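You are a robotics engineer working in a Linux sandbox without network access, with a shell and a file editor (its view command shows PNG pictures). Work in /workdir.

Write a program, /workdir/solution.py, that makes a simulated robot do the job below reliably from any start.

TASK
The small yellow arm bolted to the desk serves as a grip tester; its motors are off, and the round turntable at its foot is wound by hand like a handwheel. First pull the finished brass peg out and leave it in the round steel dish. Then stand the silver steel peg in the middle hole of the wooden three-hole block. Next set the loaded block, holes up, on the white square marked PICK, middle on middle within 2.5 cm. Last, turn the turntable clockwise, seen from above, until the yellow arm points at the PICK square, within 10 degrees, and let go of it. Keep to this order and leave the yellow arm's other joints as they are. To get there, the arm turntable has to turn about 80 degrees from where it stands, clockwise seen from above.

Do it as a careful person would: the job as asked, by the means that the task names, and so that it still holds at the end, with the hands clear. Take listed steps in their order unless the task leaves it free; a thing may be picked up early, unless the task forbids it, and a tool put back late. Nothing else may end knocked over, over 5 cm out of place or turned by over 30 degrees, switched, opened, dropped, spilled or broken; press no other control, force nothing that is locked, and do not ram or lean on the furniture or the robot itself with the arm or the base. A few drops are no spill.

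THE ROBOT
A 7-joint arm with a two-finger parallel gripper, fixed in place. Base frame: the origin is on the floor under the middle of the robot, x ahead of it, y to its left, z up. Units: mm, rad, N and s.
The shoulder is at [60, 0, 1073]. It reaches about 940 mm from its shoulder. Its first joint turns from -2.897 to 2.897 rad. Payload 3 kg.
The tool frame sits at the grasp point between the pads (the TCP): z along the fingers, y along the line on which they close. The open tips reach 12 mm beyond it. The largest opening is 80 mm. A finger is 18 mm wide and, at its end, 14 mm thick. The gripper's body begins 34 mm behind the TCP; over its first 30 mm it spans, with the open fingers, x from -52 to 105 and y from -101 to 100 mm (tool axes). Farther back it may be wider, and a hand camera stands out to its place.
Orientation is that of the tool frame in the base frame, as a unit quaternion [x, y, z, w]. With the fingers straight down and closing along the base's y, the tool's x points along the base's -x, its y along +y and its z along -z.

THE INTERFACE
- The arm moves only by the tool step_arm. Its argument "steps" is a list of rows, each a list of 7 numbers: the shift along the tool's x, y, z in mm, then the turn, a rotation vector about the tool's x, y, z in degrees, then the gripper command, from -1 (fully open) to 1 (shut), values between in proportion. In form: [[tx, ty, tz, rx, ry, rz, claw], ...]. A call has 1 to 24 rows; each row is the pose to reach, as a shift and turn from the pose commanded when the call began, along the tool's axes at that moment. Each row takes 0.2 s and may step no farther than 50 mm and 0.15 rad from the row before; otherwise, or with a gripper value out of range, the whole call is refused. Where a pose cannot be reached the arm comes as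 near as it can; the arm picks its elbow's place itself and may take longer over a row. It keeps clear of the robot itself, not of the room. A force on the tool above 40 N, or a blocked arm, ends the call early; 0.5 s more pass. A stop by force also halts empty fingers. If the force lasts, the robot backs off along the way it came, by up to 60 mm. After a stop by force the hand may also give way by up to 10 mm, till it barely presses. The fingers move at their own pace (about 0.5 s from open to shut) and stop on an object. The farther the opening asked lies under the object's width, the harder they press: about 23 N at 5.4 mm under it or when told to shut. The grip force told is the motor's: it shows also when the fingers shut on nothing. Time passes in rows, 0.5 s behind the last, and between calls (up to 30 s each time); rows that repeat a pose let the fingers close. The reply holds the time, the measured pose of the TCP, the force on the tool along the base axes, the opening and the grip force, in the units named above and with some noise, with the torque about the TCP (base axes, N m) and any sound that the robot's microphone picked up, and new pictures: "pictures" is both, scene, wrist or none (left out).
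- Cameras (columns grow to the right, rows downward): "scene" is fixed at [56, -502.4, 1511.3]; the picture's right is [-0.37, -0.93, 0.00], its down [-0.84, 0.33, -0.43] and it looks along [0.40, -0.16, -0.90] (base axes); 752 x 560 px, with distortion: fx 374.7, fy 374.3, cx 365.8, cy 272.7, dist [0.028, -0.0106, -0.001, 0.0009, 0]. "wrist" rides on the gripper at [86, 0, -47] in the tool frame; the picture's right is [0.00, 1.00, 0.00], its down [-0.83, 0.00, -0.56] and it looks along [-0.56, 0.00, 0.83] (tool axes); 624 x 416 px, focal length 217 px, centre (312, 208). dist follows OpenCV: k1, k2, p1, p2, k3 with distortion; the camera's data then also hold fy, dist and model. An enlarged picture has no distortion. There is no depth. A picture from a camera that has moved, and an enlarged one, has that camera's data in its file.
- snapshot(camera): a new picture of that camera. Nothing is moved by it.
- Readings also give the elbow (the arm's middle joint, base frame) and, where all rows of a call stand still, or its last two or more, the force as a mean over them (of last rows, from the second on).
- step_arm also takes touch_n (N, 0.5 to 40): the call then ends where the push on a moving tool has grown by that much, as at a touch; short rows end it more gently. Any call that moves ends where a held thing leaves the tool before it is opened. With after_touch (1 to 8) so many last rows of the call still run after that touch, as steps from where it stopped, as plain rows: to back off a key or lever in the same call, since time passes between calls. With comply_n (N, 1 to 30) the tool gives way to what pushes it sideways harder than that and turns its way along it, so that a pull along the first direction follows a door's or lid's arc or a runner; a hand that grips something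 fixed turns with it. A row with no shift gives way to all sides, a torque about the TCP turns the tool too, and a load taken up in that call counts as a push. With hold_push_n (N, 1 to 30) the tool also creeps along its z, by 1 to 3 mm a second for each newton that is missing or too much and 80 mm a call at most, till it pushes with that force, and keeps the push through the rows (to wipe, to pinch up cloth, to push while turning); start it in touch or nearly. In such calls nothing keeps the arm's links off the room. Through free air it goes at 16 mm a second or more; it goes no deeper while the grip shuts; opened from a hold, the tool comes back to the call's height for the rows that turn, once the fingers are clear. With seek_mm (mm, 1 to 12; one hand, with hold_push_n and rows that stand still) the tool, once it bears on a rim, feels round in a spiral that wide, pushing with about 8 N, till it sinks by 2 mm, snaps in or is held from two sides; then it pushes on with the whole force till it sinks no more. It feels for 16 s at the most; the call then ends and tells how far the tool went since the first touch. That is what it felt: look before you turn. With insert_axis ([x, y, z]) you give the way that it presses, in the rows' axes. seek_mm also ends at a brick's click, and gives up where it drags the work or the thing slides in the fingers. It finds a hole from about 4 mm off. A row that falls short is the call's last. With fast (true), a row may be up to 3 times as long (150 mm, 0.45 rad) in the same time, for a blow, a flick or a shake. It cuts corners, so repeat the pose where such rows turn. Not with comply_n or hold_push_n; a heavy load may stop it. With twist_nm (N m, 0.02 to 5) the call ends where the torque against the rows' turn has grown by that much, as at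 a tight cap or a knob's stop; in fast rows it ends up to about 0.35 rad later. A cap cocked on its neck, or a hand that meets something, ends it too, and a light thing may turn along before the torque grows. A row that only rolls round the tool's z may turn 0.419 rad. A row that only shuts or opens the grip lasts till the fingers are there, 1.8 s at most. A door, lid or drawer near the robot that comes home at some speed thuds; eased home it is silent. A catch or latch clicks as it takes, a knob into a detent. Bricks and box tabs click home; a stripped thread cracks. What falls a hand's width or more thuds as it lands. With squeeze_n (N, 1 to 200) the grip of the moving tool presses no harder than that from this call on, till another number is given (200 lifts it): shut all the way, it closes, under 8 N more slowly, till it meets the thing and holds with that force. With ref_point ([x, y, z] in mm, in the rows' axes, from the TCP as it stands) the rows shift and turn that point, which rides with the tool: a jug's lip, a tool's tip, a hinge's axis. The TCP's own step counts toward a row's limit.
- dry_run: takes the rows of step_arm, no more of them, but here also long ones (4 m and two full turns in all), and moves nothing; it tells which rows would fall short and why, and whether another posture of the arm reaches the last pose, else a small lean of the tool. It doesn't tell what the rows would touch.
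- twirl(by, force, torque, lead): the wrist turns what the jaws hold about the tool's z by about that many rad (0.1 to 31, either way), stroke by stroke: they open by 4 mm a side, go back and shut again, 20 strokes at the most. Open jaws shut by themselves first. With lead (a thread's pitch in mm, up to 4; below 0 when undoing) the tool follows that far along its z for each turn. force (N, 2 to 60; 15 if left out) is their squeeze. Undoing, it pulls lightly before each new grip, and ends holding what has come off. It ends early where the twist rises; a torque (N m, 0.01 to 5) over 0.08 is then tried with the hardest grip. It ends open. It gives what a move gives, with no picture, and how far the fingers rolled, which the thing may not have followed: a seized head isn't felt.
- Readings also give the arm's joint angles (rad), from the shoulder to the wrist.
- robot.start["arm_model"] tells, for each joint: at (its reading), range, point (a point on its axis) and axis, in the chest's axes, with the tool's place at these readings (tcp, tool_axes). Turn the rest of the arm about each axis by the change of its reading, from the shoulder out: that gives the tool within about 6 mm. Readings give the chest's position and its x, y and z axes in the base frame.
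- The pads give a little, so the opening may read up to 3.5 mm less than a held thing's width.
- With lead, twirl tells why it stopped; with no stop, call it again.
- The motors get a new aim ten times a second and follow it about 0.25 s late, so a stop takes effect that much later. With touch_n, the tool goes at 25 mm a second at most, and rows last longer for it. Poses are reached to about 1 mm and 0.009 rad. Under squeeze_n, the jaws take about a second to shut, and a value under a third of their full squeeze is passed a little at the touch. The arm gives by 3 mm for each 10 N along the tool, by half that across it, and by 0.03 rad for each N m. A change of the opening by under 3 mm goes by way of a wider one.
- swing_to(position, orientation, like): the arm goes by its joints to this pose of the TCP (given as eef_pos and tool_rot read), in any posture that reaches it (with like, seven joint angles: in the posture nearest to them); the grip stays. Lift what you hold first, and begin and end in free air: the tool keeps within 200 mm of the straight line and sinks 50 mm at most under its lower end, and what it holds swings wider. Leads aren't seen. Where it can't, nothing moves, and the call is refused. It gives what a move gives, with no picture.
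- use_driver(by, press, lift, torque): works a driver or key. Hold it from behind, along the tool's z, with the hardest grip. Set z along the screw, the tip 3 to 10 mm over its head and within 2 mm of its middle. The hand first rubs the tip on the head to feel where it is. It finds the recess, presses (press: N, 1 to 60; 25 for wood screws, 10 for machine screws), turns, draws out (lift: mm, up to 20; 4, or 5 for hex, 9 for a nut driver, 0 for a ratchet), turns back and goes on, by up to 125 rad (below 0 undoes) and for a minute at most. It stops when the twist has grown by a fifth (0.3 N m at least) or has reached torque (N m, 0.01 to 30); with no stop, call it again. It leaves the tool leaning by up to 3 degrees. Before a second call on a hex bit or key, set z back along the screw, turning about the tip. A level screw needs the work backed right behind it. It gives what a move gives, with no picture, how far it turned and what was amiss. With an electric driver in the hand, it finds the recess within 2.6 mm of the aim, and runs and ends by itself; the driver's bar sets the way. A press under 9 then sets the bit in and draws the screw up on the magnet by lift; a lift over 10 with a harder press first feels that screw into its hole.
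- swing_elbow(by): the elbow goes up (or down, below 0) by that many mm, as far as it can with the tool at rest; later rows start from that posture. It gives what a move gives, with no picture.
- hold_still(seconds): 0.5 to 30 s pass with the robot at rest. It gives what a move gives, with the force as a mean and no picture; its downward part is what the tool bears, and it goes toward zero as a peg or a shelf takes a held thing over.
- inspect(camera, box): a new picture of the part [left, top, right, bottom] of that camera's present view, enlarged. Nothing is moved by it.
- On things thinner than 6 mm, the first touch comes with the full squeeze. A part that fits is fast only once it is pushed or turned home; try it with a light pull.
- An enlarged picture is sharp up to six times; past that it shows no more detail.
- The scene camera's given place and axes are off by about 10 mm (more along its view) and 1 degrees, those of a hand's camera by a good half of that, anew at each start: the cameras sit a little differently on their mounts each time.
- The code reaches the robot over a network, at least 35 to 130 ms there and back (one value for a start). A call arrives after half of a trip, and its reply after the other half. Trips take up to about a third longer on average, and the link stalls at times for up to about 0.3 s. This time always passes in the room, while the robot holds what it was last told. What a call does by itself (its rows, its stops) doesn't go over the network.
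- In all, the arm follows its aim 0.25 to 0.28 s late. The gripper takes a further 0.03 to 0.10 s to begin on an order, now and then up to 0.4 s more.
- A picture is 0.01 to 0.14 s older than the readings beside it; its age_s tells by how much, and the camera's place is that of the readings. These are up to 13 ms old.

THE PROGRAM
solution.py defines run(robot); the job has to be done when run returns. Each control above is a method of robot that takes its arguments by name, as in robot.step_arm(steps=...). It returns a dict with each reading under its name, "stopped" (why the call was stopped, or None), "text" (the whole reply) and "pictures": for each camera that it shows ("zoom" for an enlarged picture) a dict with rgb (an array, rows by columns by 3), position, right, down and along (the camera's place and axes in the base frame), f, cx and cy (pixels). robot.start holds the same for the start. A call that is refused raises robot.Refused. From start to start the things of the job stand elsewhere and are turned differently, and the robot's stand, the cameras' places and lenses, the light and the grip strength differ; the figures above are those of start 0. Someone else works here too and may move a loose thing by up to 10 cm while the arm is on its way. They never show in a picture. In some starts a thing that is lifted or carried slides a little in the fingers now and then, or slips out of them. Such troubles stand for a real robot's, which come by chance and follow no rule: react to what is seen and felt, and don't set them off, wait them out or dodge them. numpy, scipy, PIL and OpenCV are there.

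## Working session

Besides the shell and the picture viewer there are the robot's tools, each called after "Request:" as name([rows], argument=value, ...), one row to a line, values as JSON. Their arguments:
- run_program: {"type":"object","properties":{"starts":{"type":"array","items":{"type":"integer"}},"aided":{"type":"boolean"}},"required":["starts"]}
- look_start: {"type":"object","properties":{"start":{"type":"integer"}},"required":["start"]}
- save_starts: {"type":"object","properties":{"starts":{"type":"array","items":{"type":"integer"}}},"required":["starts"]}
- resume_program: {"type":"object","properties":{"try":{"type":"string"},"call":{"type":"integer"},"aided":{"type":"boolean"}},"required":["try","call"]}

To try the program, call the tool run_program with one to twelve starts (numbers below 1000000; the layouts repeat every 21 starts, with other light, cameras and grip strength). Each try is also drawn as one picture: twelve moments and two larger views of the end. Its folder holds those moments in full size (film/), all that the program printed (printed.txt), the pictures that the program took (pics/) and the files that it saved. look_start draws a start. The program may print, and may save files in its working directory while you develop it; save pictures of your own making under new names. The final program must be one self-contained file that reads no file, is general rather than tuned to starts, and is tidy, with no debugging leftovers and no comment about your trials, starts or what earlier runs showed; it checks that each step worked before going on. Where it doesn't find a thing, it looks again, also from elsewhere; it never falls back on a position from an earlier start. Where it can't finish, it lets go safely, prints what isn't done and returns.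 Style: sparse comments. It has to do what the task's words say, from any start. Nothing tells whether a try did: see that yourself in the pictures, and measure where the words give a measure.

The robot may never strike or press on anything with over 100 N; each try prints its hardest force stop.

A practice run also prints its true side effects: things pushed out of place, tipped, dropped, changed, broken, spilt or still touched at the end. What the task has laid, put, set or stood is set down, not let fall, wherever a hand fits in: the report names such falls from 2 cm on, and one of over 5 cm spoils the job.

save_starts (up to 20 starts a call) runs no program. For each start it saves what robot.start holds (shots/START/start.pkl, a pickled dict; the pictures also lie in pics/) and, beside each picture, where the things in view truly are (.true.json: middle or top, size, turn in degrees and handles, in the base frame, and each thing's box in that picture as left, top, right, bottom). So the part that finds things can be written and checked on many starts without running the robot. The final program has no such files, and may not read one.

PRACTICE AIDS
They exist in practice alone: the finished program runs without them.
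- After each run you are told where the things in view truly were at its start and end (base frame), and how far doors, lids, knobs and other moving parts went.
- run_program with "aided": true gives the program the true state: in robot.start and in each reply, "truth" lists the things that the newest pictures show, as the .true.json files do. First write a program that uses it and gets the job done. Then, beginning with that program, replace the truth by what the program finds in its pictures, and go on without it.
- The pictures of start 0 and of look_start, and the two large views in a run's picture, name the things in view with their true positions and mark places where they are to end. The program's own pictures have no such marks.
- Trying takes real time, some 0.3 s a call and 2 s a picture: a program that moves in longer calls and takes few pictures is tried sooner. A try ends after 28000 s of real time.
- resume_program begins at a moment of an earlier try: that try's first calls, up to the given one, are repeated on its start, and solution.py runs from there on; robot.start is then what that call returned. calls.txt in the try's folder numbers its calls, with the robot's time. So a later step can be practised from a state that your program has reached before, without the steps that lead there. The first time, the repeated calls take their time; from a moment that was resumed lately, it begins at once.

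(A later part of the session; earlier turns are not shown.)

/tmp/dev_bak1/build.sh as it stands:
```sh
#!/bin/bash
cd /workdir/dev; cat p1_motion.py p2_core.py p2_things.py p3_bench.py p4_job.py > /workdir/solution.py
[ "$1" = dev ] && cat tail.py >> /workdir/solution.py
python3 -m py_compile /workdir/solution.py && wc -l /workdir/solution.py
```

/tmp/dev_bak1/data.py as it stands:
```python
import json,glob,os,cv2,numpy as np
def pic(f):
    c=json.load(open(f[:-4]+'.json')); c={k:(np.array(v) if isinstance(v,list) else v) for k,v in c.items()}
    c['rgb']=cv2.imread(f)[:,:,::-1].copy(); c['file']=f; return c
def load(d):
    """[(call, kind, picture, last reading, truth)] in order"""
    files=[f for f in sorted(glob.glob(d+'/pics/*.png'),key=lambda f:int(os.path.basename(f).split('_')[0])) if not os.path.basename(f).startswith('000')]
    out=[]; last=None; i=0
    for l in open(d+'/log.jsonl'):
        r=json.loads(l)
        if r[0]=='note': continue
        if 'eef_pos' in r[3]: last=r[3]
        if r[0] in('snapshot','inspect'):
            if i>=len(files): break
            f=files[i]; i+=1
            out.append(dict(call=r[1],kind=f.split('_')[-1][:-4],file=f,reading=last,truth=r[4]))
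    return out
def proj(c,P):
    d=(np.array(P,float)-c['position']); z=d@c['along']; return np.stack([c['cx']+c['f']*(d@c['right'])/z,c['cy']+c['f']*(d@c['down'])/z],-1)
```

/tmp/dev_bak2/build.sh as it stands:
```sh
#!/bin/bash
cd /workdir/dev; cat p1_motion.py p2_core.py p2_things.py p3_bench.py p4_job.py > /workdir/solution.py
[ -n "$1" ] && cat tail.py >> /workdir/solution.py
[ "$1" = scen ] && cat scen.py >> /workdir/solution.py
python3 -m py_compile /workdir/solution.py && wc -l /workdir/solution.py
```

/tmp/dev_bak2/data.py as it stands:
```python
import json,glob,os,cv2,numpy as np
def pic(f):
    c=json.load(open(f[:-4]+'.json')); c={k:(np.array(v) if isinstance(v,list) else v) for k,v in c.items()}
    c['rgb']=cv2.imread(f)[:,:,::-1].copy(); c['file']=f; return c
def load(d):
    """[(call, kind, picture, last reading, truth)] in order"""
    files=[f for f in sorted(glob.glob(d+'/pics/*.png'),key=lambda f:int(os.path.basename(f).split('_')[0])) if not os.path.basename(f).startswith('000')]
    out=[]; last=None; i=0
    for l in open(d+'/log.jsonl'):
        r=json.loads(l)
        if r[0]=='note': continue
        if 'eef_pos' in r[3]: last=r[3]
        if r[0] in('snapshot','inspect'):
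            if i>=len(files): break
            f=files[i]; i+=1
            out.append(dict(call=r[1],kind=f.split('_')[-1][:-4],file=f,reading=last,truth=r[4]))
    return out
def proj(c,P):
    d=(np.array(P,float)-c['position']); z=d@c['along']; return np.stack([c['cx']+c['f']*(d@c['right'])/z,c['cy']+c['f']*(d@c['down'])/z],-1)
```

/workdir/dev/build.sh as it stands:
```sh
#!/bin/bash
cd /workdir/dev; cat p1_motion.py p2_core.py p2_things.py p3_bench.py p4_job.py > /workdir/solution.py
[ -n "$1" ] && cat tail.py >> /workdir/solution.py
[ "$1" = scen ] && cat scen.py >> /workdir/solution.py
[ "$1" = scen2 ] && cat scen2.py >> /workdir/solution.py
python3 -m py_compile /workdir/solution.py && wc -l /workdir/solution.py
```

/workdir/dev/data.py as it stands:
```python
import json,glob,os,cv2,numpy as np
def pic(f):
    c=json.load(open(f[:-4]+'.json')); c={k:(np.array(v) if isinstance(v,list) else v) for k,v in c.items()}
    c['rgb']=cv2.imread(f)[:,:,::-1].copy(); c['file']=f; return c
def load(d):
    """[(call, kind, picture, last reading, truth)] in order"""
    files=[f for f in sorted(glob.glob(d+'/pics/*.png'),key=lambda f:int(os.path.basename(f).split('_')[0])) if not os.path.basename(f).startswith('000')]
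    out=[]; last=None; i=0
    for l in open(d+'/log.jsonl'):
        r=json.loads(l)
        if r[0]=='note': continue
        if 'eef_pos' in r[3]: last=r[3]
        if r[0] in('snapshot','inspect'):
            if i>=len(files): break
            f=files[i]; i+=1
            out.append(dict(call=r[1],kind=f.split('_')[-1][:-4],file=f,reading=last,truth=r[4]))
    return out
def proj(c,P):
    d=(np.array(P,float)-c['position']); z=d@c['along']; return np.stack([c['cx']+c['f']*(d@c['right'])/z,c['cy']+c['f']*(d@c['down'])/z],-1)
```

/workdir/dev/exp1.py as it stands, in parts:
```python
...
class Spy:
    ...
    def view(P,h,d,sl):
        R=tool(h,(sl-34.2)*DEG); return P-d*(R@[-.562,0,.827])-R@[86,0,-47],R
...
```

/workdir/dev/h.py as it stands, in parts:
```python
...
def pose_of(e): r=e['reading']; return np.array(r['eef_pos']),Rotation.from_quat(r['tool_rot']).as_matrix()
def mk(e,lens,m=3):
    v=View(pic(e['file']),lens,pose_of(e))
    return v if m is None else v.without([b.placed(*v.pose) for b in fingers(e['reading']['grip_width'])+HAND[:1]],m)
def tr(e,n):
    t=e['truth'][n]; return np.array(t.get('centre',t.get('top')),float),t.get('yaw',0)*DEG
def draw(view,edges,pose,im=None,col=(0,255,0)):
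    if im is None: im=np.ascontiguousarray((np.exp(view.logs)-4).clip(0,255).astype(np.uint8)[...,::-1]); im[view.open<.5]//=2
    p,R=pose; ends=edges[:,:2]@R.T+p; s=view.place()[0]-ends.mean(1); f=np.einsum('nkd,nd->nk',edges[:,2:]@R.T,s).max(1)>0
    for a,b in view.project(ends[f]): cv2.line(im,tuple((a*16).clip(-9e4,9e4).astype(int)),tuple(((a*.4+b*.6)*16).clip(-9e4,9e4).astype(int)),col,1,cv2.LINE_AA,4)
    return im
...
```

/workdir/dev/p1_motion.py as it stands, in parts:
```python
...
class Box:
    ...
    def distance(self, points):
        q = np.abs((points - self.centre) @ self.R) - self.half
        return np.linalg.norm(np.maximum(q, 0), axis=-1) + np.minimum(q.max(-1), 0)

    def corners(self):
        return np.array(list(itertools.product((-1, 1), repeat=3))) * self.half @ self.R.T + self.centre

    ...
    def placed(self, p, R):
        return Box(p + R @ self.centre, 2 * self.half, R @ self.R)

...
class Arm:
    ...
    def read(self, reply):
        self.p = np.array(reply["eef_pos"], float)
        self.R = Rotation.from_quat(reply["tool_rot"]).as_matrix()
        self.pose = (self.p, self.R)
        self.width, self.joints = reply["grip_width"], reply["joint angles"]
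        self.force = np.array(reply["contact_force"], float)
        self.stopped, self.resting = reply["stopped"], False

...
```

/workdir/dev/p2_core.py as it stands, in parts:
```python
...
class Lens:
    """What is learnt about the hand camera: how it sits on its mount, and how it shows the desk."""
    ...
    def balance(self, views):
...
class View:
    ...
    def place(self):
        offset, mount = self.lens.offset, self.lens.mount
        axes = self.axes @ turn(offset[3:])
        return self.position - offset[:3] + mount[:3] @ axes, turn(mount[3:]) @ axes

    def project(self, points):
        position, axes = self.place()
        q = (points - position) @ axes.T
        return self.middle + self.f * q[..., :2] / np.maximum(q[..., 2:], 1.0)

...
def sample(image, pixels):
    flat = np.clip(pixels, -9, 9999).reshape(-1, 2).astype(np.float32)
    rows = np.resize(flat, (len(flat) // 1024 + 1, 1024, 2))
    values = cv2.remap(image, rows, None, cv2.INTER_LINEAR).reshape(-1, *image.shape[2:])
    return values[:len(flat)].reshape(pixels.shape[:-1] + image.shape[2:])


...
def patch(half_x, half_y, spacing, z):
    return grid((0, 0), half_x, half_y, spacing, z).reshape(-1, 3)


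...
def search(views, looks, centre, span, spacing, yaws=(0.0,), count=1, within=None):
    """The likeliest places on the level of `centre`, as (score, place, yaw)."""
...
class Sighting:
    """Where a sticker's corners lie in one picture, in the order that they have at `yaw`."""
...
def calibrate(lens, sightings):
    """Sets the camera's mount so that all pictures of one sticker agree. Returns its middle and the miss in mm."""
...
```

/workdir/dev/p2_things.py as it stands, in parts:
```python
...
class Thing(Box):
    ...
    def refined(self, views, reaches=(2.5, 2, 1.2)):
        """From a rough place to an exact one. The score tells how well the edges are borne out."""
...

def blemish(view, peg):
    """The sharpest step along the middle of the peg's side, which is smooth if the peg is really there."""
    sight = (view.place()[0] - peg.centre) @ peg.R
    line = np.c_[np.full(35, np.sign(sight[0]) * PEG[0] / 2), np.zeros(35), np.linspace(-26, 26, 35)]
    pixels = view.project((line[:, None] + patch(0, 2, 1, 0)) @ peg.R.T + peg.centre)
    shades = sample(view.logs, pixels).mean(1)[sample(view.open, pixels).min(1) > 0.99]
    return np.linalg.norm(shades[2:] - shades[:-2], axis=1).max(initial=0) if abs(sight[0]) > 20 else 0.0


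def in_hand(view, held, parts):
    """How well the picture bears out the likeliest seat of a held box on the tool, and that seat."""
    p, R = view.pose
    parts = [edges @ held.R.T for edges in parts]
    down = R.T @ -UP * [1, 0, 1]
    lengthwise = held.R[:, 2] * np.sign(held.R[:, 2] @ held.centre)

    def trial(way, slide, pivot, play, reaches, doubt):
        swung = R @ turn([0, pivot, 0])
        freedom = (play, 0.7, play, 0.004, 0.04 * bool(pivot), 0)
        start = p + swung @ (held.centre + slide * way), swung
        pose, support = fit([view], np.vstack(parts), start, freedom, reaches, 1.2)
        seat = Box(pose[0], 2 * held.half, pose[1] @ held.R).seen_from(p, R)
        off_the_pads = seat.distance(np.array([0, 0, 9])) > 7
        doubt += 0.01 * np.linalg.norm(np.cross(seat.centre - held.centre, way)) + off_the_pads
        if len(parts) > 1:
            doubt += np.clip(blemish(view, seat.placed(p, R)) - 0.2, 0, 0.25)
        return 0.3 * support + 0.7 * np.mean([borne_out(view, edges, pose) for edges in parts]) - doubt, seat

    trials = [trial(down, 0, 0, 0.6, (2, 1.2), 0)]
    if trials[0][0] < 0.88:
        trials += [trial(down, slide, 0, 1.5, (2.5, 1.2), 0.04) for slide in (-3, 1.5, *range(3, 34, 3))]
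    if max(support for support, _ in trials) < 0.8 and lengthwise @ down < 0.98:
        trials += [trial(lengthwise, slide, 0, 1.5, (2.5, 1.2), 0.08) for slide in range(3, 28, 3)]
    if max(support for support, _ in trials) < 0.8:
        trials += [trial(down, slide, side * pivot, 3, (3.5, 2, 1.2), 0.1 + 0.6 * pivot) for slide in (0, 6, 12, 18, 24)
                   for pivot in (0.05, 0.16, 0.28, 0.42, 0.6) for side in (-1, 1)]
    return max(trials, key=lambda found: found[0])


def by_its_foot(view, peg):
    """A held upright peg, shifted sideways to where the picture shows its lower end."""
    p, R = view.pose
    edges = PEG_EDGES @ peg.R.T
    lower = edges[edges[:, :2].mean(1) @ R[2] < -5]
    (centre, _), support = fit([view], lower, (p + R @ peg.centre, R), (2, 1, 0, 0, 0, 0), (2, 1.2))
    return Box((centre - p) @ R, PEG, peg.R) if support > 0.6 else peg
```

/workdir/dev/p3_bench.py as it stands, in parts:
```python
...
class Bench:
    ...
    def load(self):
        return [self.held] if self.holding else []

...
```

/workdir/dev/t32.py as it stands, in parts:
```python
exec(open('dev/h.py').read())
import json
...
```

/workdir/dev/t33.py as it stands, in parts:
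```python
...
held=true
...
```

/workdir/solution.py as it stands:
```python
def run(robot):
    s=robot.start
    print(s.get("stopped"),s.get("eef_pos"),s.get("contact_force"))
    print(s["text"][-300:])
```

Request:
resume_program(try="runs/022_start118", call=304)

```text
start 118: the program ran to its end; ended at 378 s after 0 calls; force stops 1, the hardest at 40 N; side effects: none; picture: runs/029_start118/film.png
truly, at the start (base frame, mm): brass peg middle [85.0, -408.0, 796.0], turned -180.0 degrees; steel parts dish middle [333.0, -745.0, 777.0], turned -70.0 degrees; steel peg middle [310.0, -540.0, 790.0], turned -180.0 degrees; peg hole b top [35.0, -408.0, 766.0], turned -180.0 degrees; peg block middle [35.0, -408.0, 773.0], turned -180.0 degrees; pick sticker top [80.0, -670.0, 760.0], turned -180.0 degrees; arm turntable middle [80.0, -900.0, 852.0], turned to 80.0 degrees (shut 0.0, open 90.0); test cube middle [-164.0, -555.0, 772.0], turned -161.0 degrees; test cube middle [-92.0, -563.0, 772.0], turned -175.0 degrees; test cube middle [-236.0, -563.0, 772.0], turned -147.0 degrees; test cube middle [-20.0, -555.0, 772.0], turned 171.0 degrees; cross screwdriver middle [-380.0, -575.0, 775.0], turned -176.0 degrees; left gripper jaw middle [-128.0, -836.0, 924.0], slid to 0.0 (shut 0.0, open 21.0); arm wrist link middle [-133.0, -862.0, 963.0], turned to 90.0 degrees (shut 0.0, open 90.0); forearm link middle [-79.0, -872.0, 998.0], turned to 55.0 degrees (shut 0.0, open 120.0)
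truly, at the end (base frame, mm): brass peg middle [332.0, -756.0, 778.0], turned -180.0 degrees; steel parts dish middle [333.0, -745.0, 777.0], turned -70.0 degrees; steel peg middle [90.0, -351.0, 767.0], turned 36.0 degrees; peg hole b top [36.0, -413.0, 766.0], turned 178.0 degrees; peg block middle [36.0, -413.0, 773.0], turned 178.0 degrees; pick sticker top [80.0, -670.0, 760.0], turned -180.0 degrees; arm turntable middle [80.0, -900.0, 852.0], turned to 81.1 degrees (shut 0.0, open 90.0); upper arm link middle [30.0, -892.0, 948.0], turned to 35.0 degrees (shut 0.0, open 85.0); forearm link middle [-80.0, -875.0, 998.0], turned to 55.1 degrees (shut 0.0, open 120.0); emergency stop knob middle [330.0, -640.0, 836.0], slid to 0.0 (shut 0.0, open 7.0); arm wrist link middle [-133.0, -867.0, 963.0], turned to 90.0 degrees (shut 0.0, open 90.0); left gripper jaw middle [-129.0, -840.0, 924.0], slid to 0.0 (shut 0.0, open 21.0); test cube middle [-20.0, -555.0, 772.0], turned 171.0 degrees; bench scale tare button middle [260.0, -864.0, 779.0], slid to -0.0 (shut 0.0, open 2.0); test cube middle [-92.0, -563.0, 772.0], turned -175.0 degrees
truly, parts that move: arm turntable turns from 0 (shut) to 90 (open) degrees: 80 at the start, 80 to 81.1 on the way, 81.1 at the end; left gripper jaw slides from 0 (shut) to 21 (open) mm: 0 at the start, 0 to 0 on the way, 0 at the end; arm wrist link turns from 0 (shut) to 90 (open) degrees: 90 at the start, 90 to 90 on the way, 90 at the end; forearm link turns from 0 (shut) to 120 (open) degrees: 55 at the start, 55 to 55.1 on the way, 55.1 at the end; emergency stop knob slides from 0 (shut) to 7 (open) mm: 0 at the start, 0 to 0 on the way, 0 at the end; bench scale tare button slides from 0 (shut) to 2 (open) mm: -0 at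 the start, -0 to -0 on the way, -0 at the end; upper arm link turns from 0 (shut) to 85 (open) degrees: 35 at the start, 35 to 35 on the way, 35 at the end
None [131.7, -656.4, 1130.4] [-0.4, -0.1, -0.5]

joint angles: [-0.702, 0.14, -0.817, 1.939, 0.456, 0.693, -2.419]
elbow: [97.2, -107.9, 1377.7]
joints allow a turn about the tool's z of: [4.887, -1.222]
chest position: [-0.1, -0.2, 1072.9]
chest axes: [[1.0, 0.0, 0.0001], [0.0, 1.0, 0.0], [-0.0001, 0.0, 1.0]]
stops so far: 1, the hardest at 40 N
```

Request:
resume_program(try="runs/022_start118", call=194)

```text
start 118: the program ran to its end; ended at 250 s after 0 calls; force stops 0; side effects: none; picture: runs/030_start118/film.png
truly, at the start (base frame, mm): brass peg middle [85.0, -408.0, 796.0], turned -180.0 degrees; steel parts dish middle [333.0, -745.0, 777.0], turned -70.0 degrees; steel peg middle [310.0, -540.0, 790.0], turned -180.0 degrees; peg hole b top [35.0, -408.0, 766.0], turned -180.0 degrees; peg block middle [35.0, -408.0, 773.0], turned -180.0 degrees; pick sticker top [80.0, -670.0, 760.0], turned -180.0 degrees; arm turntable middle [80.0, -900.0, 852.0], turned to 80.0 degrees (shut 0.0, open 90.0); test cube middle [-164.0, -555.0, 772.0], turned -161.0 degrees; test cube middle [-92.0, -563.0, 772.0], turned -175.0 degrees; test cube middle [-236.0, -563.0, 772.0], turned -147.0 degrees; test cube middle [-20.0, -555.0, 772.0], turned 171.0 degrees; cross screwdriver middle [-380.0, -575.0, 775.0], turned -176.0 degrees; left gripper jaw middle [-128.0, -836.0, 924.0], slid to 0.0 (shut 0.0, open 21.0); arm wrist link middle [-133.0, -862.0, 963.0], turned to 90.0 degrees (shut 0.0, open 90.0); forearm link middle [-79.0, -872.0, 998.0], turned to 55.0 degrees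 (shut 0.0, open 120.0)
truly, at the end (base frame, mm): brass peg middle [332.0, -756.0, 778.0], turned -180.0 degrees; steel parts dish middle [333.0, -745.0, 777.0], turned -70.0 degrees; steel peg middle [24.0, -317.0, 767.0], turned -91.0 degrees; peg hole b top [35.0, -408.0, 766.0], turned -180.0 degrees; peg block middle [35.0, -408.0, 773.0], turned -180.0 degrees; pick sticker top [80.0, -670.0, 760.0], turned -180.0 degrees; arm turntable middle [80.0, -900.0, 852.0], turned to 80.0 degrees (shut 0.0, open 90.0); test cube middle [-20.0, -555.0, 772.0], turned 171.0 degrees; test cube middle [-92.0, -563.0, 772.0], turned -175.0 degrees; test cube middle [-164.0, -555.0, 772.0], turned -161.0 degrees; test cube middle [-236.0, -563.0, 772.0], turned -147.0 degrees; cross screwdriver middle [-380.0, -575.0, 775.0], turned -176.0 degrees
truly, parts that move: arm turntable turns from 0 (shut) to 90 (open) degrees: 80 at the start, 80 to 80 on the way, 80 at the end; left gripper jaw slides from 0 (shut) to 21 (open) mm: 0 at the start, 0 to 0 on the way, 0 at the end; arm wrist link turns from 0 (shut) to 90 (open) degrees: 90 at the start, 90 to 90 on the way, 90 at the end; forearm link turns from 0 (shut) to 120 (open) degrees: 55 at the start, 55 to 55 on the way, 55 at the end
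stopped in row 1: the held thing left the tool; the commanded pose is now the measured one [-1.8, -316.8, 799.3] [0.0, -0.1, -0.5]
 0.855, 0.4, -2.594]
elbow: [34.2, -114.5, 1376.5]
joints allow a turn about the tool's z of: [4.712, -1.047]
chest position: [0.0, -0.2, 1072.9]
chest axes: [[1.0, 0.0, 0.0], [0.0, 1.0, 0.0], [0.0, 0.0, 1.0]]
stopped in row 1: the held thing left the tool; the commanded pose is now the measured one
```

```bash
cd /workdir && python3 - <<'E'
import cv2,numpy as np
ims=[cv2.imread(f'/workdir/runs/022_start118/pics/{n}.png') for n in('211_zoom','217_zoom','226_zoom','230_zoom','241_zoom','246_zoom','255_zoom','264_zoom','273_zoom')]
ims=[cv2.resize(i,(520,347)) for i in ims]
cv2.imwrite('/workdir/dev/a.png',np.vstack([np.hstack(ims[k:k+3]) for k in(0,3,6)]))
E
```

```text
(no output)
```

View /workdir/dev/a.png

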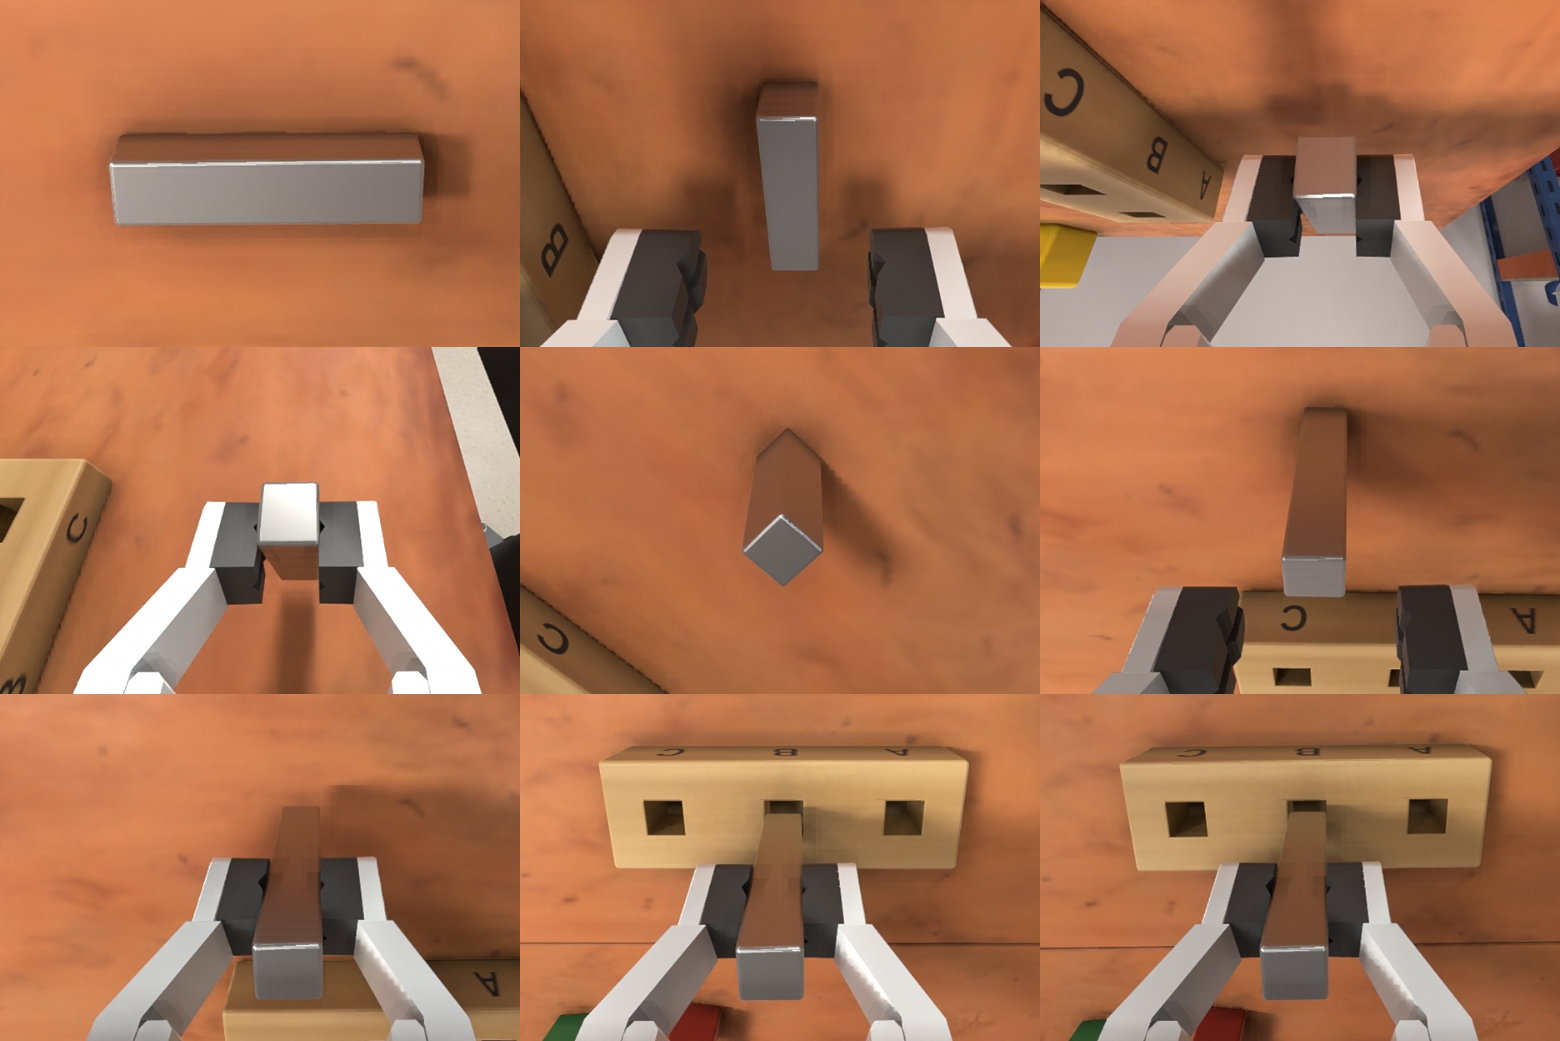

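```bash
cd /workdir && cp /tmp/final_v1.py solution.py && python3 - <<'E'
import glob,json,numpy as np
for d in sorted(glob.glob('runs/02[123]_start*')):
    L=[l.split() for l in open(d+'/calls.txt')]; t=np.array([float(l[1]) for l in L]); k=[l[3] for l in L]
    # the longest run of step_arm calls is the winding
    best=(0,0);i=0
    while i<len(k):
        j=i
        while j<len(k) and k[j]=='step_arm': j+=1
        if j-i>best[1]-best[0]: best=(i,j)
        i=j+1
    print(d[5:],best[1]-best[0],' '.join('%.1f'%x for x in np.diff(t[best[0]-1:best[1]])))
print()
for f in sorted(glob.glob('runs/0[12][0-9]_*/log.jsonl'))[-45:]:
    on=False;F=[]
    for l in open(f):
        r=json.loads(l)
        if r[0]=='note':
            if '>> wind' in r[1]: on=True
            if '>> survey' in r[1]: on=False
        elif on and 'contact_force' in r[3]: F.append(np.linalg.norm(r[3]['contact_force']))
    if F: print(f[5:-10],'%.0f'%max(F),end='; ')
E
```

```text
021_start105 23 2.7 2.2 2.6 2.1 1.4 1.3 1.2 1.5 1.6 1.3 1.4 1.3 1.0 1.3 1.2 1.3 1.1 1.2 1.3 0.9 1.9 1.5 3.0
021_start106 23 2.9 2.1 1.8 1.9 1.2 1.0 1.3 1.4 1.7 1.3 1.2 1.1 0.9 1.3 1.2 1.2 1.0 1.2 1.2 0.7 1.6 1.6 2.8
021_start107 23 2.6 2.0 1.8 2.0 1.2 1.0 1.2 1.6 1.4 1.2 1.2 1.1 1.2 1.2 1.4 1.0 1.2 1.2 1.2 0.8 1.6 1.5 3.0
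021_start108 23 2.8 2.2 1.6 2.0 1.4 1.0 1.2 1.4 1.5 1.2 1.2 1.2 1.0 1.2 1.4 1.2 1.0 1.2 1.2 0.8 1.8 1.4 2.8
021_start109 23 2.9 2.1 1.6 2.1 1.2 1.3 1.4 1.4 1.7 1.5 1.3 1.0 1.3 1.3 1.2 1.1 1.1 1.0 1.3 0.9 1.8 1.5 2.9
021_start110 23 2.7 1.9 1.6 2.0 1.4 0.9 1.2 1.5 1.6 1.2 1.2 1.1 1.0 1.0 1.2 0.9 1.0 1.0 1.1 0.8 1.6 1.4 3.5
021_start111 23 2.7 2.0 1.8 2.0 1.2 1.3 1.2 1.4 1.6 1.3 1.2 1.0 1.0 1.3 1.3 1.2 1.2 1.2 1.3 0.8 1.6 1.5 2.9
021_start112 23 2.7 1.9 1.7 1.9 1.2 1.0 1.1 1.4 1.5 1.4 1.1 1.2 0.9 1.0 1.1 1.2 0.9 1.0 0.9 0.8 1.3 1.4 2.8
021_start113 24 5.1 3.2 2.0 1.8 2.0 1.3 1.0 1.3 1.4 1.6 1.4 1.2 1.2 1.4 1.2 1.2 1.2 1.0 1.2 1.3 0.8 1.6 1.4 2.8
021_start114 23 2.8 2.1 1.6 2.1 1.2 1.2 1.2 1.4 1.5 1.4 1.2 1.2 1.2 1.1 1.2 1.0 1.2 1.0 1.1 0.8 1.6 1.4 2.9
021_start115 23 2.8 2.0 1.7 1.9 1.2 1.2 1.1 1.4 1.4 1.2 1.1 1.2 1.0 1.1 1.2 1.2 1.1 1.2 1.2 0.7 1.6 1.4 2.7
022_start116 23 2.8 2.0 1.7 2.0 1.4 1.0 1.2 1.3 1.6 1.4 1.2 1.2 1.0 1.2 1.2 1.0 1.0 1.0 1.4 0.8 1.7 1.4 2.8
022_start117 23 2.7 2.0 1.8 2.1 1.2 1.0 1.2 1.3 1.6 1.4 1.3 1.2 1.2 1.3 1.2 1.2 1.1 1.0 1.2 0.8 1.7 1.4 3.6
022_start118 24 4.9 3.2 2.0 1.9 2.3 1.3 1.2 1.2 1.4 1.4 1.4 1.3 1.0 1.0 1.2 1.2 1.1 1.2 1.0 1.2 0.8 1.6 1.4 2.8
022_start119 23 2.8 2.2 1.9 2.0 1.2 1.2 1.3 1.4 1.6 1.4 1.2 1.1 1.2 1.0 1.2 1.2 1.0 1.1 1.2 0.8 1.6 1.4 2.9
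022_start120 23 2.8 2.0 1.6 2.0 1.5 1.0 1.2 1.4 1.6 1.2 1.2 1.2 1.0 1.3 1.2 1.0 1.2 1.0 1.2 0.9 1.6 1.4 3.0
022_start121 24 5.1 3.2 2.1 2.4 2.7 1.4 1.0 1.2 1.2 1.3 1.4 1.2 1.2 1.3 0.9 1.2 1.0 1.0 1.0 1.2 0.7 1.4 1.4 2.9
022_start122 23 2.7 2.1 1.9 2.0 1.2 1.2 1.2 1.4 1.6 1.4 1.2 1.0 1.0 1.2 1.0 1.2 1.0 1.3 1.1 1.0 1.6 1.4 3.0
022_start123 23 2.8 2.1 1.7 2.1 1.2 1.2 1.3 1.5 1.6 1.5 1.2 1.0 1.1 1.2 1.2 1.1 1.2 1.0 1.3 0.8 1.7 1.4 3.6
022_start124 23 2.7 2.1 1.5 2.0 1.2 1.0 1.3 1.3 1.6 1.4 1.2 1.2 1.0 1.2 1.3 1.0 1.2 1.0 1.0 0.8 1.6 1.4 2.9
022_start125 23 2.8 2.0 2.0 2.0 1.2 1.2 1.3 1.6 1.6 1.4 1.2 1.1 1.0 1.3 1.3 1.2 1.3 1.0 1.2 0.9 1.6 1.4 3.0
023_start118 24 5.0 3.2 2.0 1.7 2.1 1.2 1.0 1.2 1.4 1.6 1.2 1.2 1.2 1.0 1.2 1.3 1.0 1.0 1.2 1.0 0.8 1.8 1.4 2.9

015_start14 15; 015_start9 2; 016_start11 17; 016_start15 19; 016_start17 17; 016_start18 16; 016_start19 15; 016_start20 17; 016_start7 1; 016_start9 19; 017_start42 15; 017_start43 16; 017_start44 16; 017_start45 17; 017_start46 17; 017_start47 14; 017_start48 15; 017_start49 18; 017_start50 15; 017_start51 20; 018_start52 16; 018_start53 16; 018_start54 18; 018_start55 17; 018_start56 17; 018_start57 15; 018_start58 17; 018_start59 15; 018_start60 17; 018_start61 18; 018_start62 16; 019_start63 25; 019_start64 16; 019_start65 16; 019_start66 15; 019_start67 16; 019_start68 16; 020_start84 18; 020_start85 15; 020_start86 14; 020_start87 16; 020_start88 17; 023_start118 16; 
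```

```bash
cd /workdir && cp dev/p2_things.py dev/old/p2_things_v1.py && grep -n "def in_hand" dev/p*.py && python3 - <<'E'
f='/workdir/dev/p2_things.py'; s=open(f).read()
old='''    lengthwise = held.R[:, 2] * np.sign(held.R[:, 2] @ held.centre)

'''
new='''    lengthwise = held.R[:, 2] * np.sign(held.R[:, 2] @ held.centre)
    plumb = np.linalg.norm(np.cross(held.centre, down)) < 5

'''
assert s.count(old)==1; s=s.replace(old,new)
old='''        doubt += 0.01 * np.linalg.norm(np.cross(seat.centre - held.centre, way)) + off_the_pads
'''
new='''        # What hangs plumb and still spans the pads has nothing to turn it.
        turned_firm = bool(pivot) and plumb and seat.distance(-12 * down) < 0
        doubt += 0.01 * np.linalg.norm(np.cross(seat.centre - held.centre, way)) + off_the_pads + turned_firm
'''
assert s.count(old)==1; s=s.replace(old,new)
open(f,'w').write(s)
E
python3 dev/t33.py | sed -n '/own lens/,$p'; head -50 dev/t31.py; nproc
```

```text
dev/p2_things.py:136:def in_hand(view, held, parts):
--- own lens
[ 6.73 -0.3   7.33 -0.01  0.   -0.  ] 0.10325009782828601
0 [0.65 0.   7.47] 0.64 [ 0.1   0.48 10.69] [0.13 0.   0.  ]
1 [-0.62  0.    6.63] 0.72 [-1.49  0.25  7.22] [ 0.36 -0.   -0.  ]
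2 [-0.33  0.    7.18] 0.68 [-2.43  0.08  7.88] [ 0.52 -0.    0.  ]
3 [-0.5  0.   6.9] 0.70 [-2.07 -0.08  7.56] [-0.02 -0.    0.  ]
0 [0.39 0.   7.75] 0.64 [ 0.03  0.42 10.5 ] [0.11 0.   0.  ]
1 [0.73 0.   7.98] 0.64 [-0.35  0.12 10.63] [ 0.13 -0.   -0.  ]
2 [-0.64  0.    7.2 ] 0.70 [-2.43  0.02  7.77] [-0.01 -0.    0.  ]
3 [0.87 0.   6.75] 0.64 [ 0.33  0.48 10.21] [ 0.1 -0.  -0. ]
0 [0.03 0.   7.34] 0.68 [-2.63  0.05  8.16] [ 0.4 -0.  -0. ]
1 [0.02 0.   8.  ] 0.68 [-1.91 -0.05  8.27] [ 0.06 -0.    0.  ]
2 [0.29 0.   7.65] 0.68 [-1.57 -0.18  7.72] [ 0.03 -0.    0.  ]
3 [0.12 0.   7.52] 0.64 [-0.18  0.26 10.16] [ 0.11 -0.    0.  ]
0 [-0.08  0.    6.46] 0.66 [-1.98 -0.32  7.64] [-0.05 -0.   -0.  ]
1 [-0.29  0.    7.05] 0.67 [-1.51  0.02  7.58] [-0.01  0.    0.  ]
2 [0.42 0.   7.58] 0.64 [ 0.11  0.3  10.71] [ 0.19 -0.    0.  ]
3 [-0.71  0.    7.13] 0.67 [-2.42 -0.21  7.83] [-0.08 -0.    0.  ]
0 [-0.01  0.    7.52] 0.67 [-1.53 -0.45  7.51] [ 0.06 -0.    0.  ]
1 [0.19 0.   7.19] 0.64 [0.28 0.67 9.72] [ 0.16 -0.   -0.  ]
2 [-0.14  0.    7.04] 0.71 [-1.99  0.3   7.41] [ 0.63 -0.    0.  ]
3 [-0.59  0.    5.8 ] 0.71 [-2.12 -0.05  7.97] [ 0.64 -0.   -0.  ]
0 [0.04 0.   6.26] 0.66 [-2.2  -0.42  7.71] [ 0.01 -0.    0.  ]
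1 [0.31 0.   6.92] 0.64 [ 0.34 -0.08  4.8 ] [-0.02 -0.   -0.  ]
2 [0.31 0.   6.9 ] 0.65 [0.38 0.09 9.93] [0.13 0.   0.  ]
3 [-0.97  0.    6.35] 0.71 [-2.49 -0.01  7.57] [ 0.65 -0.    0.  ]
import json,glob,sys,re
for d in sorted(sum((glob.glob(a) for a in sys.argv[1:]),[]),key=lambda d:int(d.split('start')[1])%21):
    try:
        L=[json.loads(l) for l in open(d+'/log.jsonl')]
        T=[e for e in L if e[0]!='note'][-1][4]
    except: continue
    N=[e[1] for e in L if e[0]=='note']
    if 'brass peg' not in T: continue
    i=[k for k,n in enumerate(N) if '>> move_steel' in n]
    ch=[n for n in N[:i[0] if i else None] if 'choose' in n and len(n.split('tilt')[1].split())==1 and float(re.findall(r'([\d.]+) *\] head',n)[0])<860]
    s=int(d.split('start')[1])
    print(d[5:],s%21,T['brass peg']['centre'][2],ch[-1].split('cost')[1] if ch else '')
2
```

```bash
cd /workdir && cat > dev/t35.py <<'E'
exec(open('dev/h.py').read())
new=in_hand
src=open('dev/old/p2_things_v1.py').read(); exec(src[src.index('def in_hand'):src.index('def by_its_foot')]); old=in_hand
rng=np.random.default_rng(1)
dirs=[d for d in sorted(glob.glob('runs/01[6-9]_*')+glob.glob('runs/02[03]_*')) if os.path.exists(d+'/log.jsonl')][int(sys.argv[1])::2]
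for d in dirs:
    try:
        L=load(d); lens=Lens(); W=[e for e in L if e['kind']=='wrist']; K=tr(L[-1],'pick sticker')[0]
        notes=[json.loads(l)[1] for l in open(d+'/log.jsonl') if l.startswith('["note')]
        ends=[int(n[1:n.index(']')]) for n in notes if '] stock' in n]
        wide=[e for e in W if e['call']<=ends[0]][-3:]
        views=[mk(e,lens,None) for e in wide]; lens.balance(views); S=[]
        for e in L:
            if e['kind']=='zoom' and wide[0]['call']<e['call']<=ends[1]:
                z=mk(e,lens,6); b=MODELS['sticker'].search([z],K,DESK,24)[0].refined([z]); S.append(Sighting(z,b,0.)); st,miss=calibrate(lens,S)
    except Exception as x: continue
    calls={int(n[1:n.index(']')]) for n in notes if '  held [' in n}
    for e in L:
        if e['kind']!='zoom' or e['call'] not in calls or not 9<e['reading']['grip_width']<17: continue
        p,R=pose_of(e); T=e['truth']['steel peg']; c=(np.array(T['centre'])-p)@R
        if np.linalg.norm(c)>40 or -R[2,2]<.995 or T.get('tilt',0)>15: continue
        v=mk(e,lens,None); h=Box([rng.normal()*.4,0,7+rng.normal()*.4],PEG,np.diag([1.,-1,-1])@rz(rng.integers(4)*np.pi/2))
        out=[]
        for fn in(old,new):
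            s,b=fn(v,h,PEG_PARTS)
            if not(s>.45 and np.abs(b.corners()-h.corners()).max()>2.5): b=h
            w=b.placed(p,R); out+=[np.linalg.norm(b.centre-c),abs(np.degrees(np.arccos(min(1,abs(w.R[2,2]))))-T.get('tilt',0))]
        print(d[5:],e['call'],'%.1f'%c[2],T.get('tilt',0),*['%.1f'%x for x in out],flush=True)
E
(timeout 560 python3 dev/t35.py 0 > dev/o1.txt & timeout 560 python3 dev/t35.py 1 > dev/o2.txt; wait); cat dev/o1.txt dev/o2.txt | python3 -c "
import sys,numpy as np
R=[l.split() for l in sys.stdin]; a=np.array([[float(x) for x in r[4:]] for r in R])
print(len(a),'mean',a.mean(0).round(2),'place>3mm/tilt>3deg',(a>3).sum(0))
for r,x in zip(R,a):
    if x.max()>3 or abs(x[0]-x[2])>.3 or abs(x[1]-x[3])>.5: print(*r)
"
```

```text
140 mean [1.71 0.41 1.73 0.4 ] place>3mm/tilt>3deg [12  3 12  3]
018_start58 81 7.2 0 1.0 0.5 5.7 0.3
018_start60 80 6.9 0 3.8 1.5 1.4 0.2
017_start43 81 7.4 0 5.5 0.2 5.5 0.2
017_start43 85 6.9 0 4.9 0.1 4.9 0.1
017_start45 81 5.9 0 6.1 0.1 6.1 0.1
017_start45 85 6.0 0 24.0 0.4 24.0 0.4
017_start45 91 6.6 1 4.2 0.6 4.2 0.6
017_start45 102 5.7 1 4.0 0.1 4.0 0.1
018_start53 81 6.7 0 3.7 0.0 3.7 0.0
018_start53 90 6.1 1 3.9 0.4 3.9 0.4
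020_start88 78 27.5 4 6.0 3.9 6.0 3.9
020_start88 82 26.8 3 3.1 2.7 3.1 2.7
020_start88 87 26.9 4 2.9 3.6 2.9 3.6
020_start88 95 26.6 4 3.1 3.9 3.1 3.9
```

```bash
cd /workdir && python3 - <<'E'
f='/workdir/dev/p2_things.py'; s=open(f).read()
a=s.index('def blemish'); b=s.index('def in_hand')
s=s[:a]+'''def blemish(view, peg):
    """The sharpest step along the middle of the peg's near side, which is smooth if the peg is really there."""
    sight = view.place()[0] - peg.centre
    R = max((peg.R @ rz(quarter * np.pi / 2) for quarter in range(4)), key=lambda axes: sight @ axes[:, 0])
    line = np.linspace([PEG[0] / 2, 0, -26], [PEG[0] / 2, 0, 26], 35)
    pixels = view.project((line[:, None] + patch(0, 2, 1, 0)) @ R.T + peg.centre)
    shades = sample(view.logs, pixels).mean(1)[sample(view.open, pixels).min(1) > 0.99]
    return np.linalg.norm(shades[2:] - shades[:-2], axis=1).max(initial=0) if sight @ R[:, 0] > 20 else 0.0


'''+s[b:]
open(f,'w').write(s)
f='/workdir/dev/t35.py'; s=open(f).read()
s=s.replace("exec(src[src.index('def in_hand'):src.index('def by_its_foot')]); old=in_hand","exec(src[src.index('def blemish'):src.index('def by_its_foot')].replace('blemish','blemish0')); old=in_hand")
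open(f,'w').write(s)
E
cat > dev/sum35.py <<'E'
import sys,numpy as np
R=[l.split() for l in sys.stdin]; a=np.array([[float(x) for x in r[4:]] for r in R])
print(len(a),'mean',a.mean(0).round(2),'place>3mm/tilt>3deg',(a>3).sum(0))
for r,x in zip(R,a):
    if x.max()>3 or abs(x[0]-x[2])>.3 or abs(x[1]-x[3])>.5: print(*r)
E
(timeout 560 python3 dev/t35.py 0 > dev/o1.txt & timeout 560 python3 dev/t35.py 1 > dev/o2.txt; wait); cat dev/o1.txt dev/o2.txt | python3 dev/sum35.py
```

```text
140 mean [1.71 0.41 1.59 0.4 ] place>3mm/tilt>3deg [12  3 11  3]
018_start58 81 7.2 0 1.0 0.5 5.7 0.3
018_start60 80 6.9 0 3.8 1.5 1.4 0.2
017_start43 81 7.4 0 5.5 0.2 5.5 0.2
017_start43 85 6.9 0 4.9 0.1 4.9 0.1
017_start45 81 5.9 0 6.1 0.1 2.3 0.1
017_start45 85 6.0 0 24.0 0.4 8.5 0.2
017_start45 91 6.6 1 4.2 0.6 4.2 0.6
017_start45 102 5.7 1 4.0 0.1 4.0 0.1
018_start53 81 6.7 0 3.7 0.0 3.7 0.0
018_start53 90 6.1 1 3.9 0.4 3.9 0.4
020_start88 78 27.5 4 6.0 3.9 6.0 3.9
020_start88 82 26.8 3 3.1 2.7 3.1 2.7
020_start88 87 26.9 4 2.9 3.6 2.9 3.6
020_start88 95 26.6 4 3.1 3.9 3.1 3.9
```

```bash
cd /workdir && cat > dev/t36.py <<'E'
exec(open('dev/h.py').read())
ims=[]
for d,call in(('018_start58',81),('017_start43',81),('017_start43',85),('017_start45',85),('017_start45',91),('018_start53',81)):
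    d='runs/'+d
    L=load(d); lens=Lens(); W=[e for e in L if e['kind']=='wrist']; K=tr(L[-1],'pick sticker')[0]
    notes=[json.loads(l)[1] for l in open(d+'/log.jsonl') if l.startswith('["note')]
    ends=[int(n[1:n.index(']')]) for n in notes if '] stock' in n]
    wide=[e for e in W if e['call']<=ends[0]][-3:]
    views=[mk(e,lens,None) for e in wide]; lens.balance(views); S=[]
    for e in L:
        if e['kind']=='zoom' and wide[0]['call']<e['call']<=ends[1]:
            z=mk(e,lens,6); b=MODELS['sticker'].search([z],K,DESK,24)[0].refined([z]); S.append(Sighting(z,b,0.)); st,miss=calibrate(lens,S)
    e=[e for e in L if e['call']==call][0]; p,R=pose_of(e); c=(np.array(e['truth']['steel peg']['centre'])-p)@R
    v=mk(e,lens,None); h=Box([0,0,7],PEG,np.diag([1.,-1,-1])); s,b=in_hand(v,h,PEG_PARTS)
    print(d,call,c,'%.2f'%s,b.centre,lens.mount[:3],[n for n in notes if n.startswith('[%d]'%call)])
    w=b.placed(p,R); im=draw(v,PEG_EDGES,(w.centre,w.R)); w=Box(c,PEG,h.R).placed(p,R); im=draw(v,PEG_EDGES,(w.centre,w.R),im,(255,0,0))
    u=v.project(w.centre).astype(int); x=np.clip(u[0]-100,0,424); ims.append(cv2.resize(im[116:416,x:x+200],None,fx=2,fy=2,interpolation=cv2.INTER_CUBIC))
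cv2.imwrite('dev/a.png',np.vstack([np.hstack(ims[:3]),np.hstack(ims[3:])]))
E
python3 dev/t36.py
```

```text
runs/018_start58 81 [-1.89  0.22  7.2 ] 0.74 [ 0.38 -0.62 12.39] [ -6.11   0.59 -10.42] ['[81]   in_hand 0.74 [ 0.5 -0.7  5.8] [-0.3  0.  -0. ]', '[81]   held [ 0.3 -0.7 12.4] tilt 0.1 true [-1.9  0.2  7.2] 0']
runs/017_start43 81 [-2.2   0.25  7.4 ] 0.75 [1.47 0.6  3.29] [6.75 0.59 3.89] ['[81]   in_hand 0.79 [-1.5  0.2  0.6] [-0.1  0.  -0. ]', '[81]   held [-1.  -0.   6.9] tilt 0.1 true [-2.2  0.3  7.4] 0']
runs/017_start43 85 [-2.1   0.29  6.9 ] 0.83 [-2.36  0.13  7.66] [6.75 0.59 3.89] ['[85]   in_hand 0.91 [-1.4  0.4  0.7] [-0.2  0.   0. ]', '[85]   held [-1.  -0.   6.9] tilt 0.1 true [-2.1  0.3  6.9] 0']
runs/017_start45 85 [-4.21  0.    5.99] 0.65 [ 0.1   0.11 11.38] [-4.54 -3.77 14.68] ['[85]   in_hand 0.77 [-0.9  0.5 23.9] [ 0.4 -0.   0. ]', '[85]   held [-2.9  0.5 30.1] tilt 0.5 true [-4.2  0.   6. ] 0']
runs/017_start45 91 [-3.69 -0.16  6.61] 0.74 [-0.94  0.07  3.47] [-4.54 -3.77 14.68] ['[91]   in_hand 0.68 [-1.4 -0.4 13.7] [ 0.8 -0.  -0. ]', '[91]   held [-4.3  0.1 43.8] tilt 0.7 true [-3.7 -0.2  6.6] 1']
runs/018_start53 81 [-0.69  0.42  6.7 ] 0.71 [ 0.26 -0.14 10.27] [-0.03 -1.18 11.67] ['[81]   in_hand 0.67 [-0.5 -0.1  4.7] [-0.   1.6  0. ]', '[81]   held [-0.9 -0.1 11. ] tilt 1.6 true [-0.7  0.4  6.7] 0']
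```

View /workdir/dev/a.png

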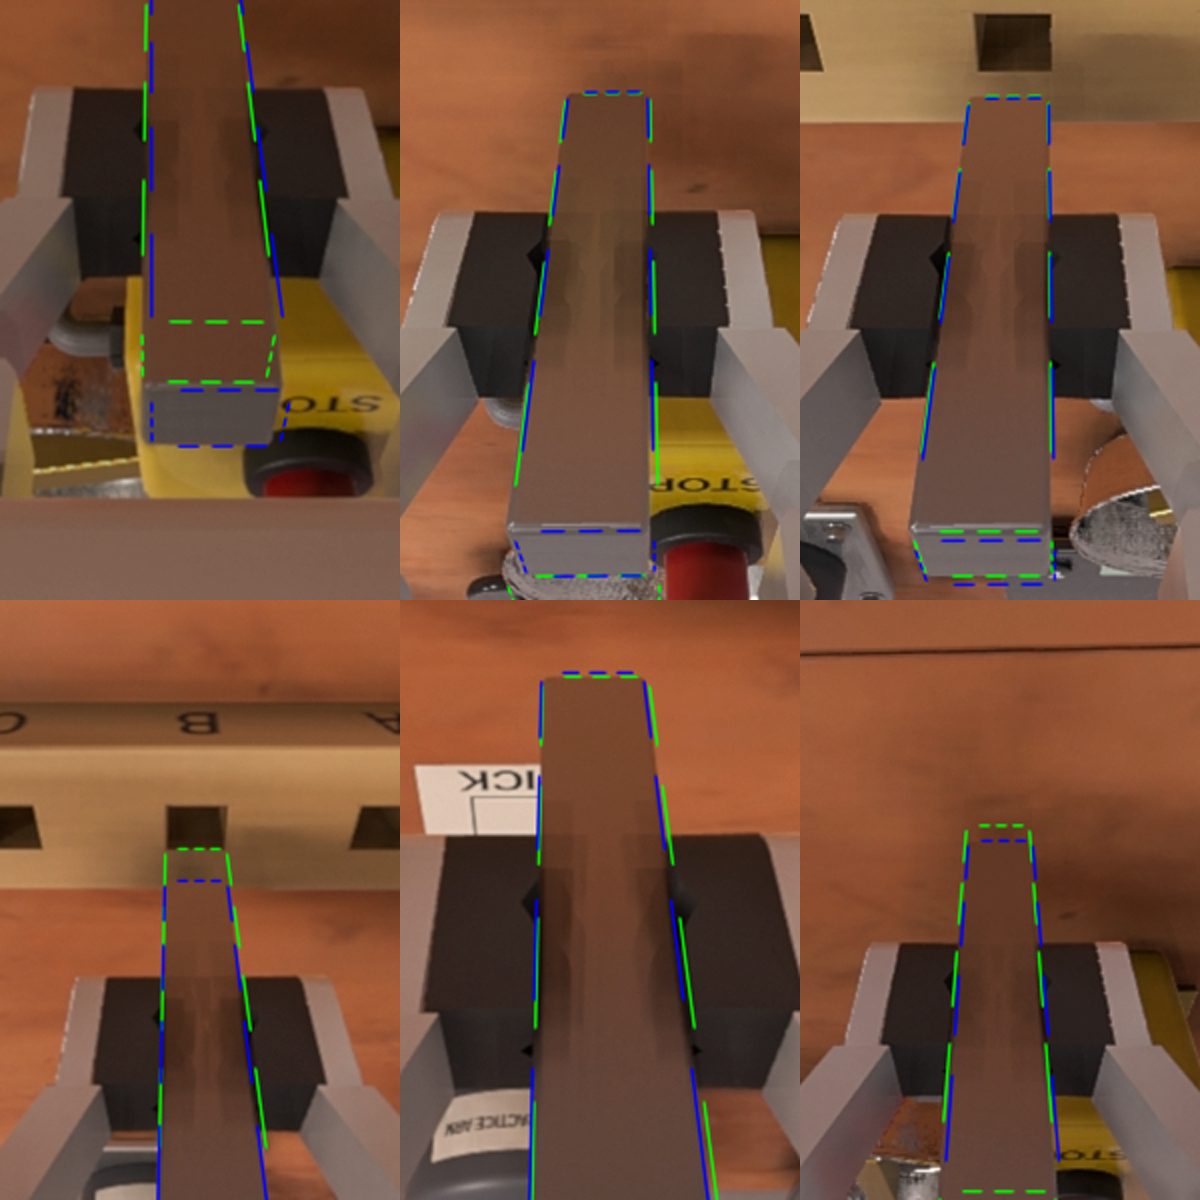

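```bash
cd /workdir && dev/build.sh && diff /tmp/final_v1.py solution.py; cp solution.py /tmp/final_v2.py; awk 'length>120' solution.py | wc -l; grep -n "truth\|open(\|DEV" solution.py
```

```text
1622 /workdir/solution.py
726,729c726,730
<     """The sharpest step along the middle of the peg's side, which is smooth if the peg is really there."""
<     sight = (view.place()[0] - peg.centre) @ peg.R
<     line = np.c_[np.full(35, np.sign(sight[0]) * PEG[0] / 2), np.zeros(35), np.linspace(-26, 26, 35)]
<     pixels = view.project((line[:, None] + patch(0, 2, 1, 0)) @ peg.R.T + peg.centre)
---
>     """The sharpest step along the middle of the peg's near side, which is smooth if the peg is really there."""
>     sight = view.place()[0] - peg.centre
>     R = max((peg.R @ rz(quarter * np.pi / 2) for quarter in range(4)), key=lambda axes: sight @ axes[:, 0])
>     line = np.linspace([PEG[0] / 2, 0, -26], [PEG[0] / 2, 0, 26], 35)
>     pixels = view.project((line[:, None] + patch(0, 2, 1, 0)) @ R.T + peg.centre)
731c732
<     return np.linalg.norm(shades[2:] - shades[:-2], axis=1).max(initial=0) if abs(sight[0]) > 20 else 0.0
---
>     return np.linalg.norm(shades[2:] - shades[:-2], axis=1).max(initial=0) if sight @ R[:, 0] > 20 else 0.0
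739a741
>     plumb = np.linalg.norm(np.cross(held.centre, down)) < 5
748c750,752
<         doubt += 0.01 * np.linalg.norm(np.cross(seat.centre - held.centre, way)) + off_the_pads
---
>         # What hangs plumb and still spans the pads has nothing to turn it.
>         turned_firm = bool(pivot) and plumb and seat.distance(-12 * down) < 0
>         doubt += 0.01 * np.linalg.norm(np.cross(seat.centre - held.centre, way)) + off_the_pads + turned_firm
0
```

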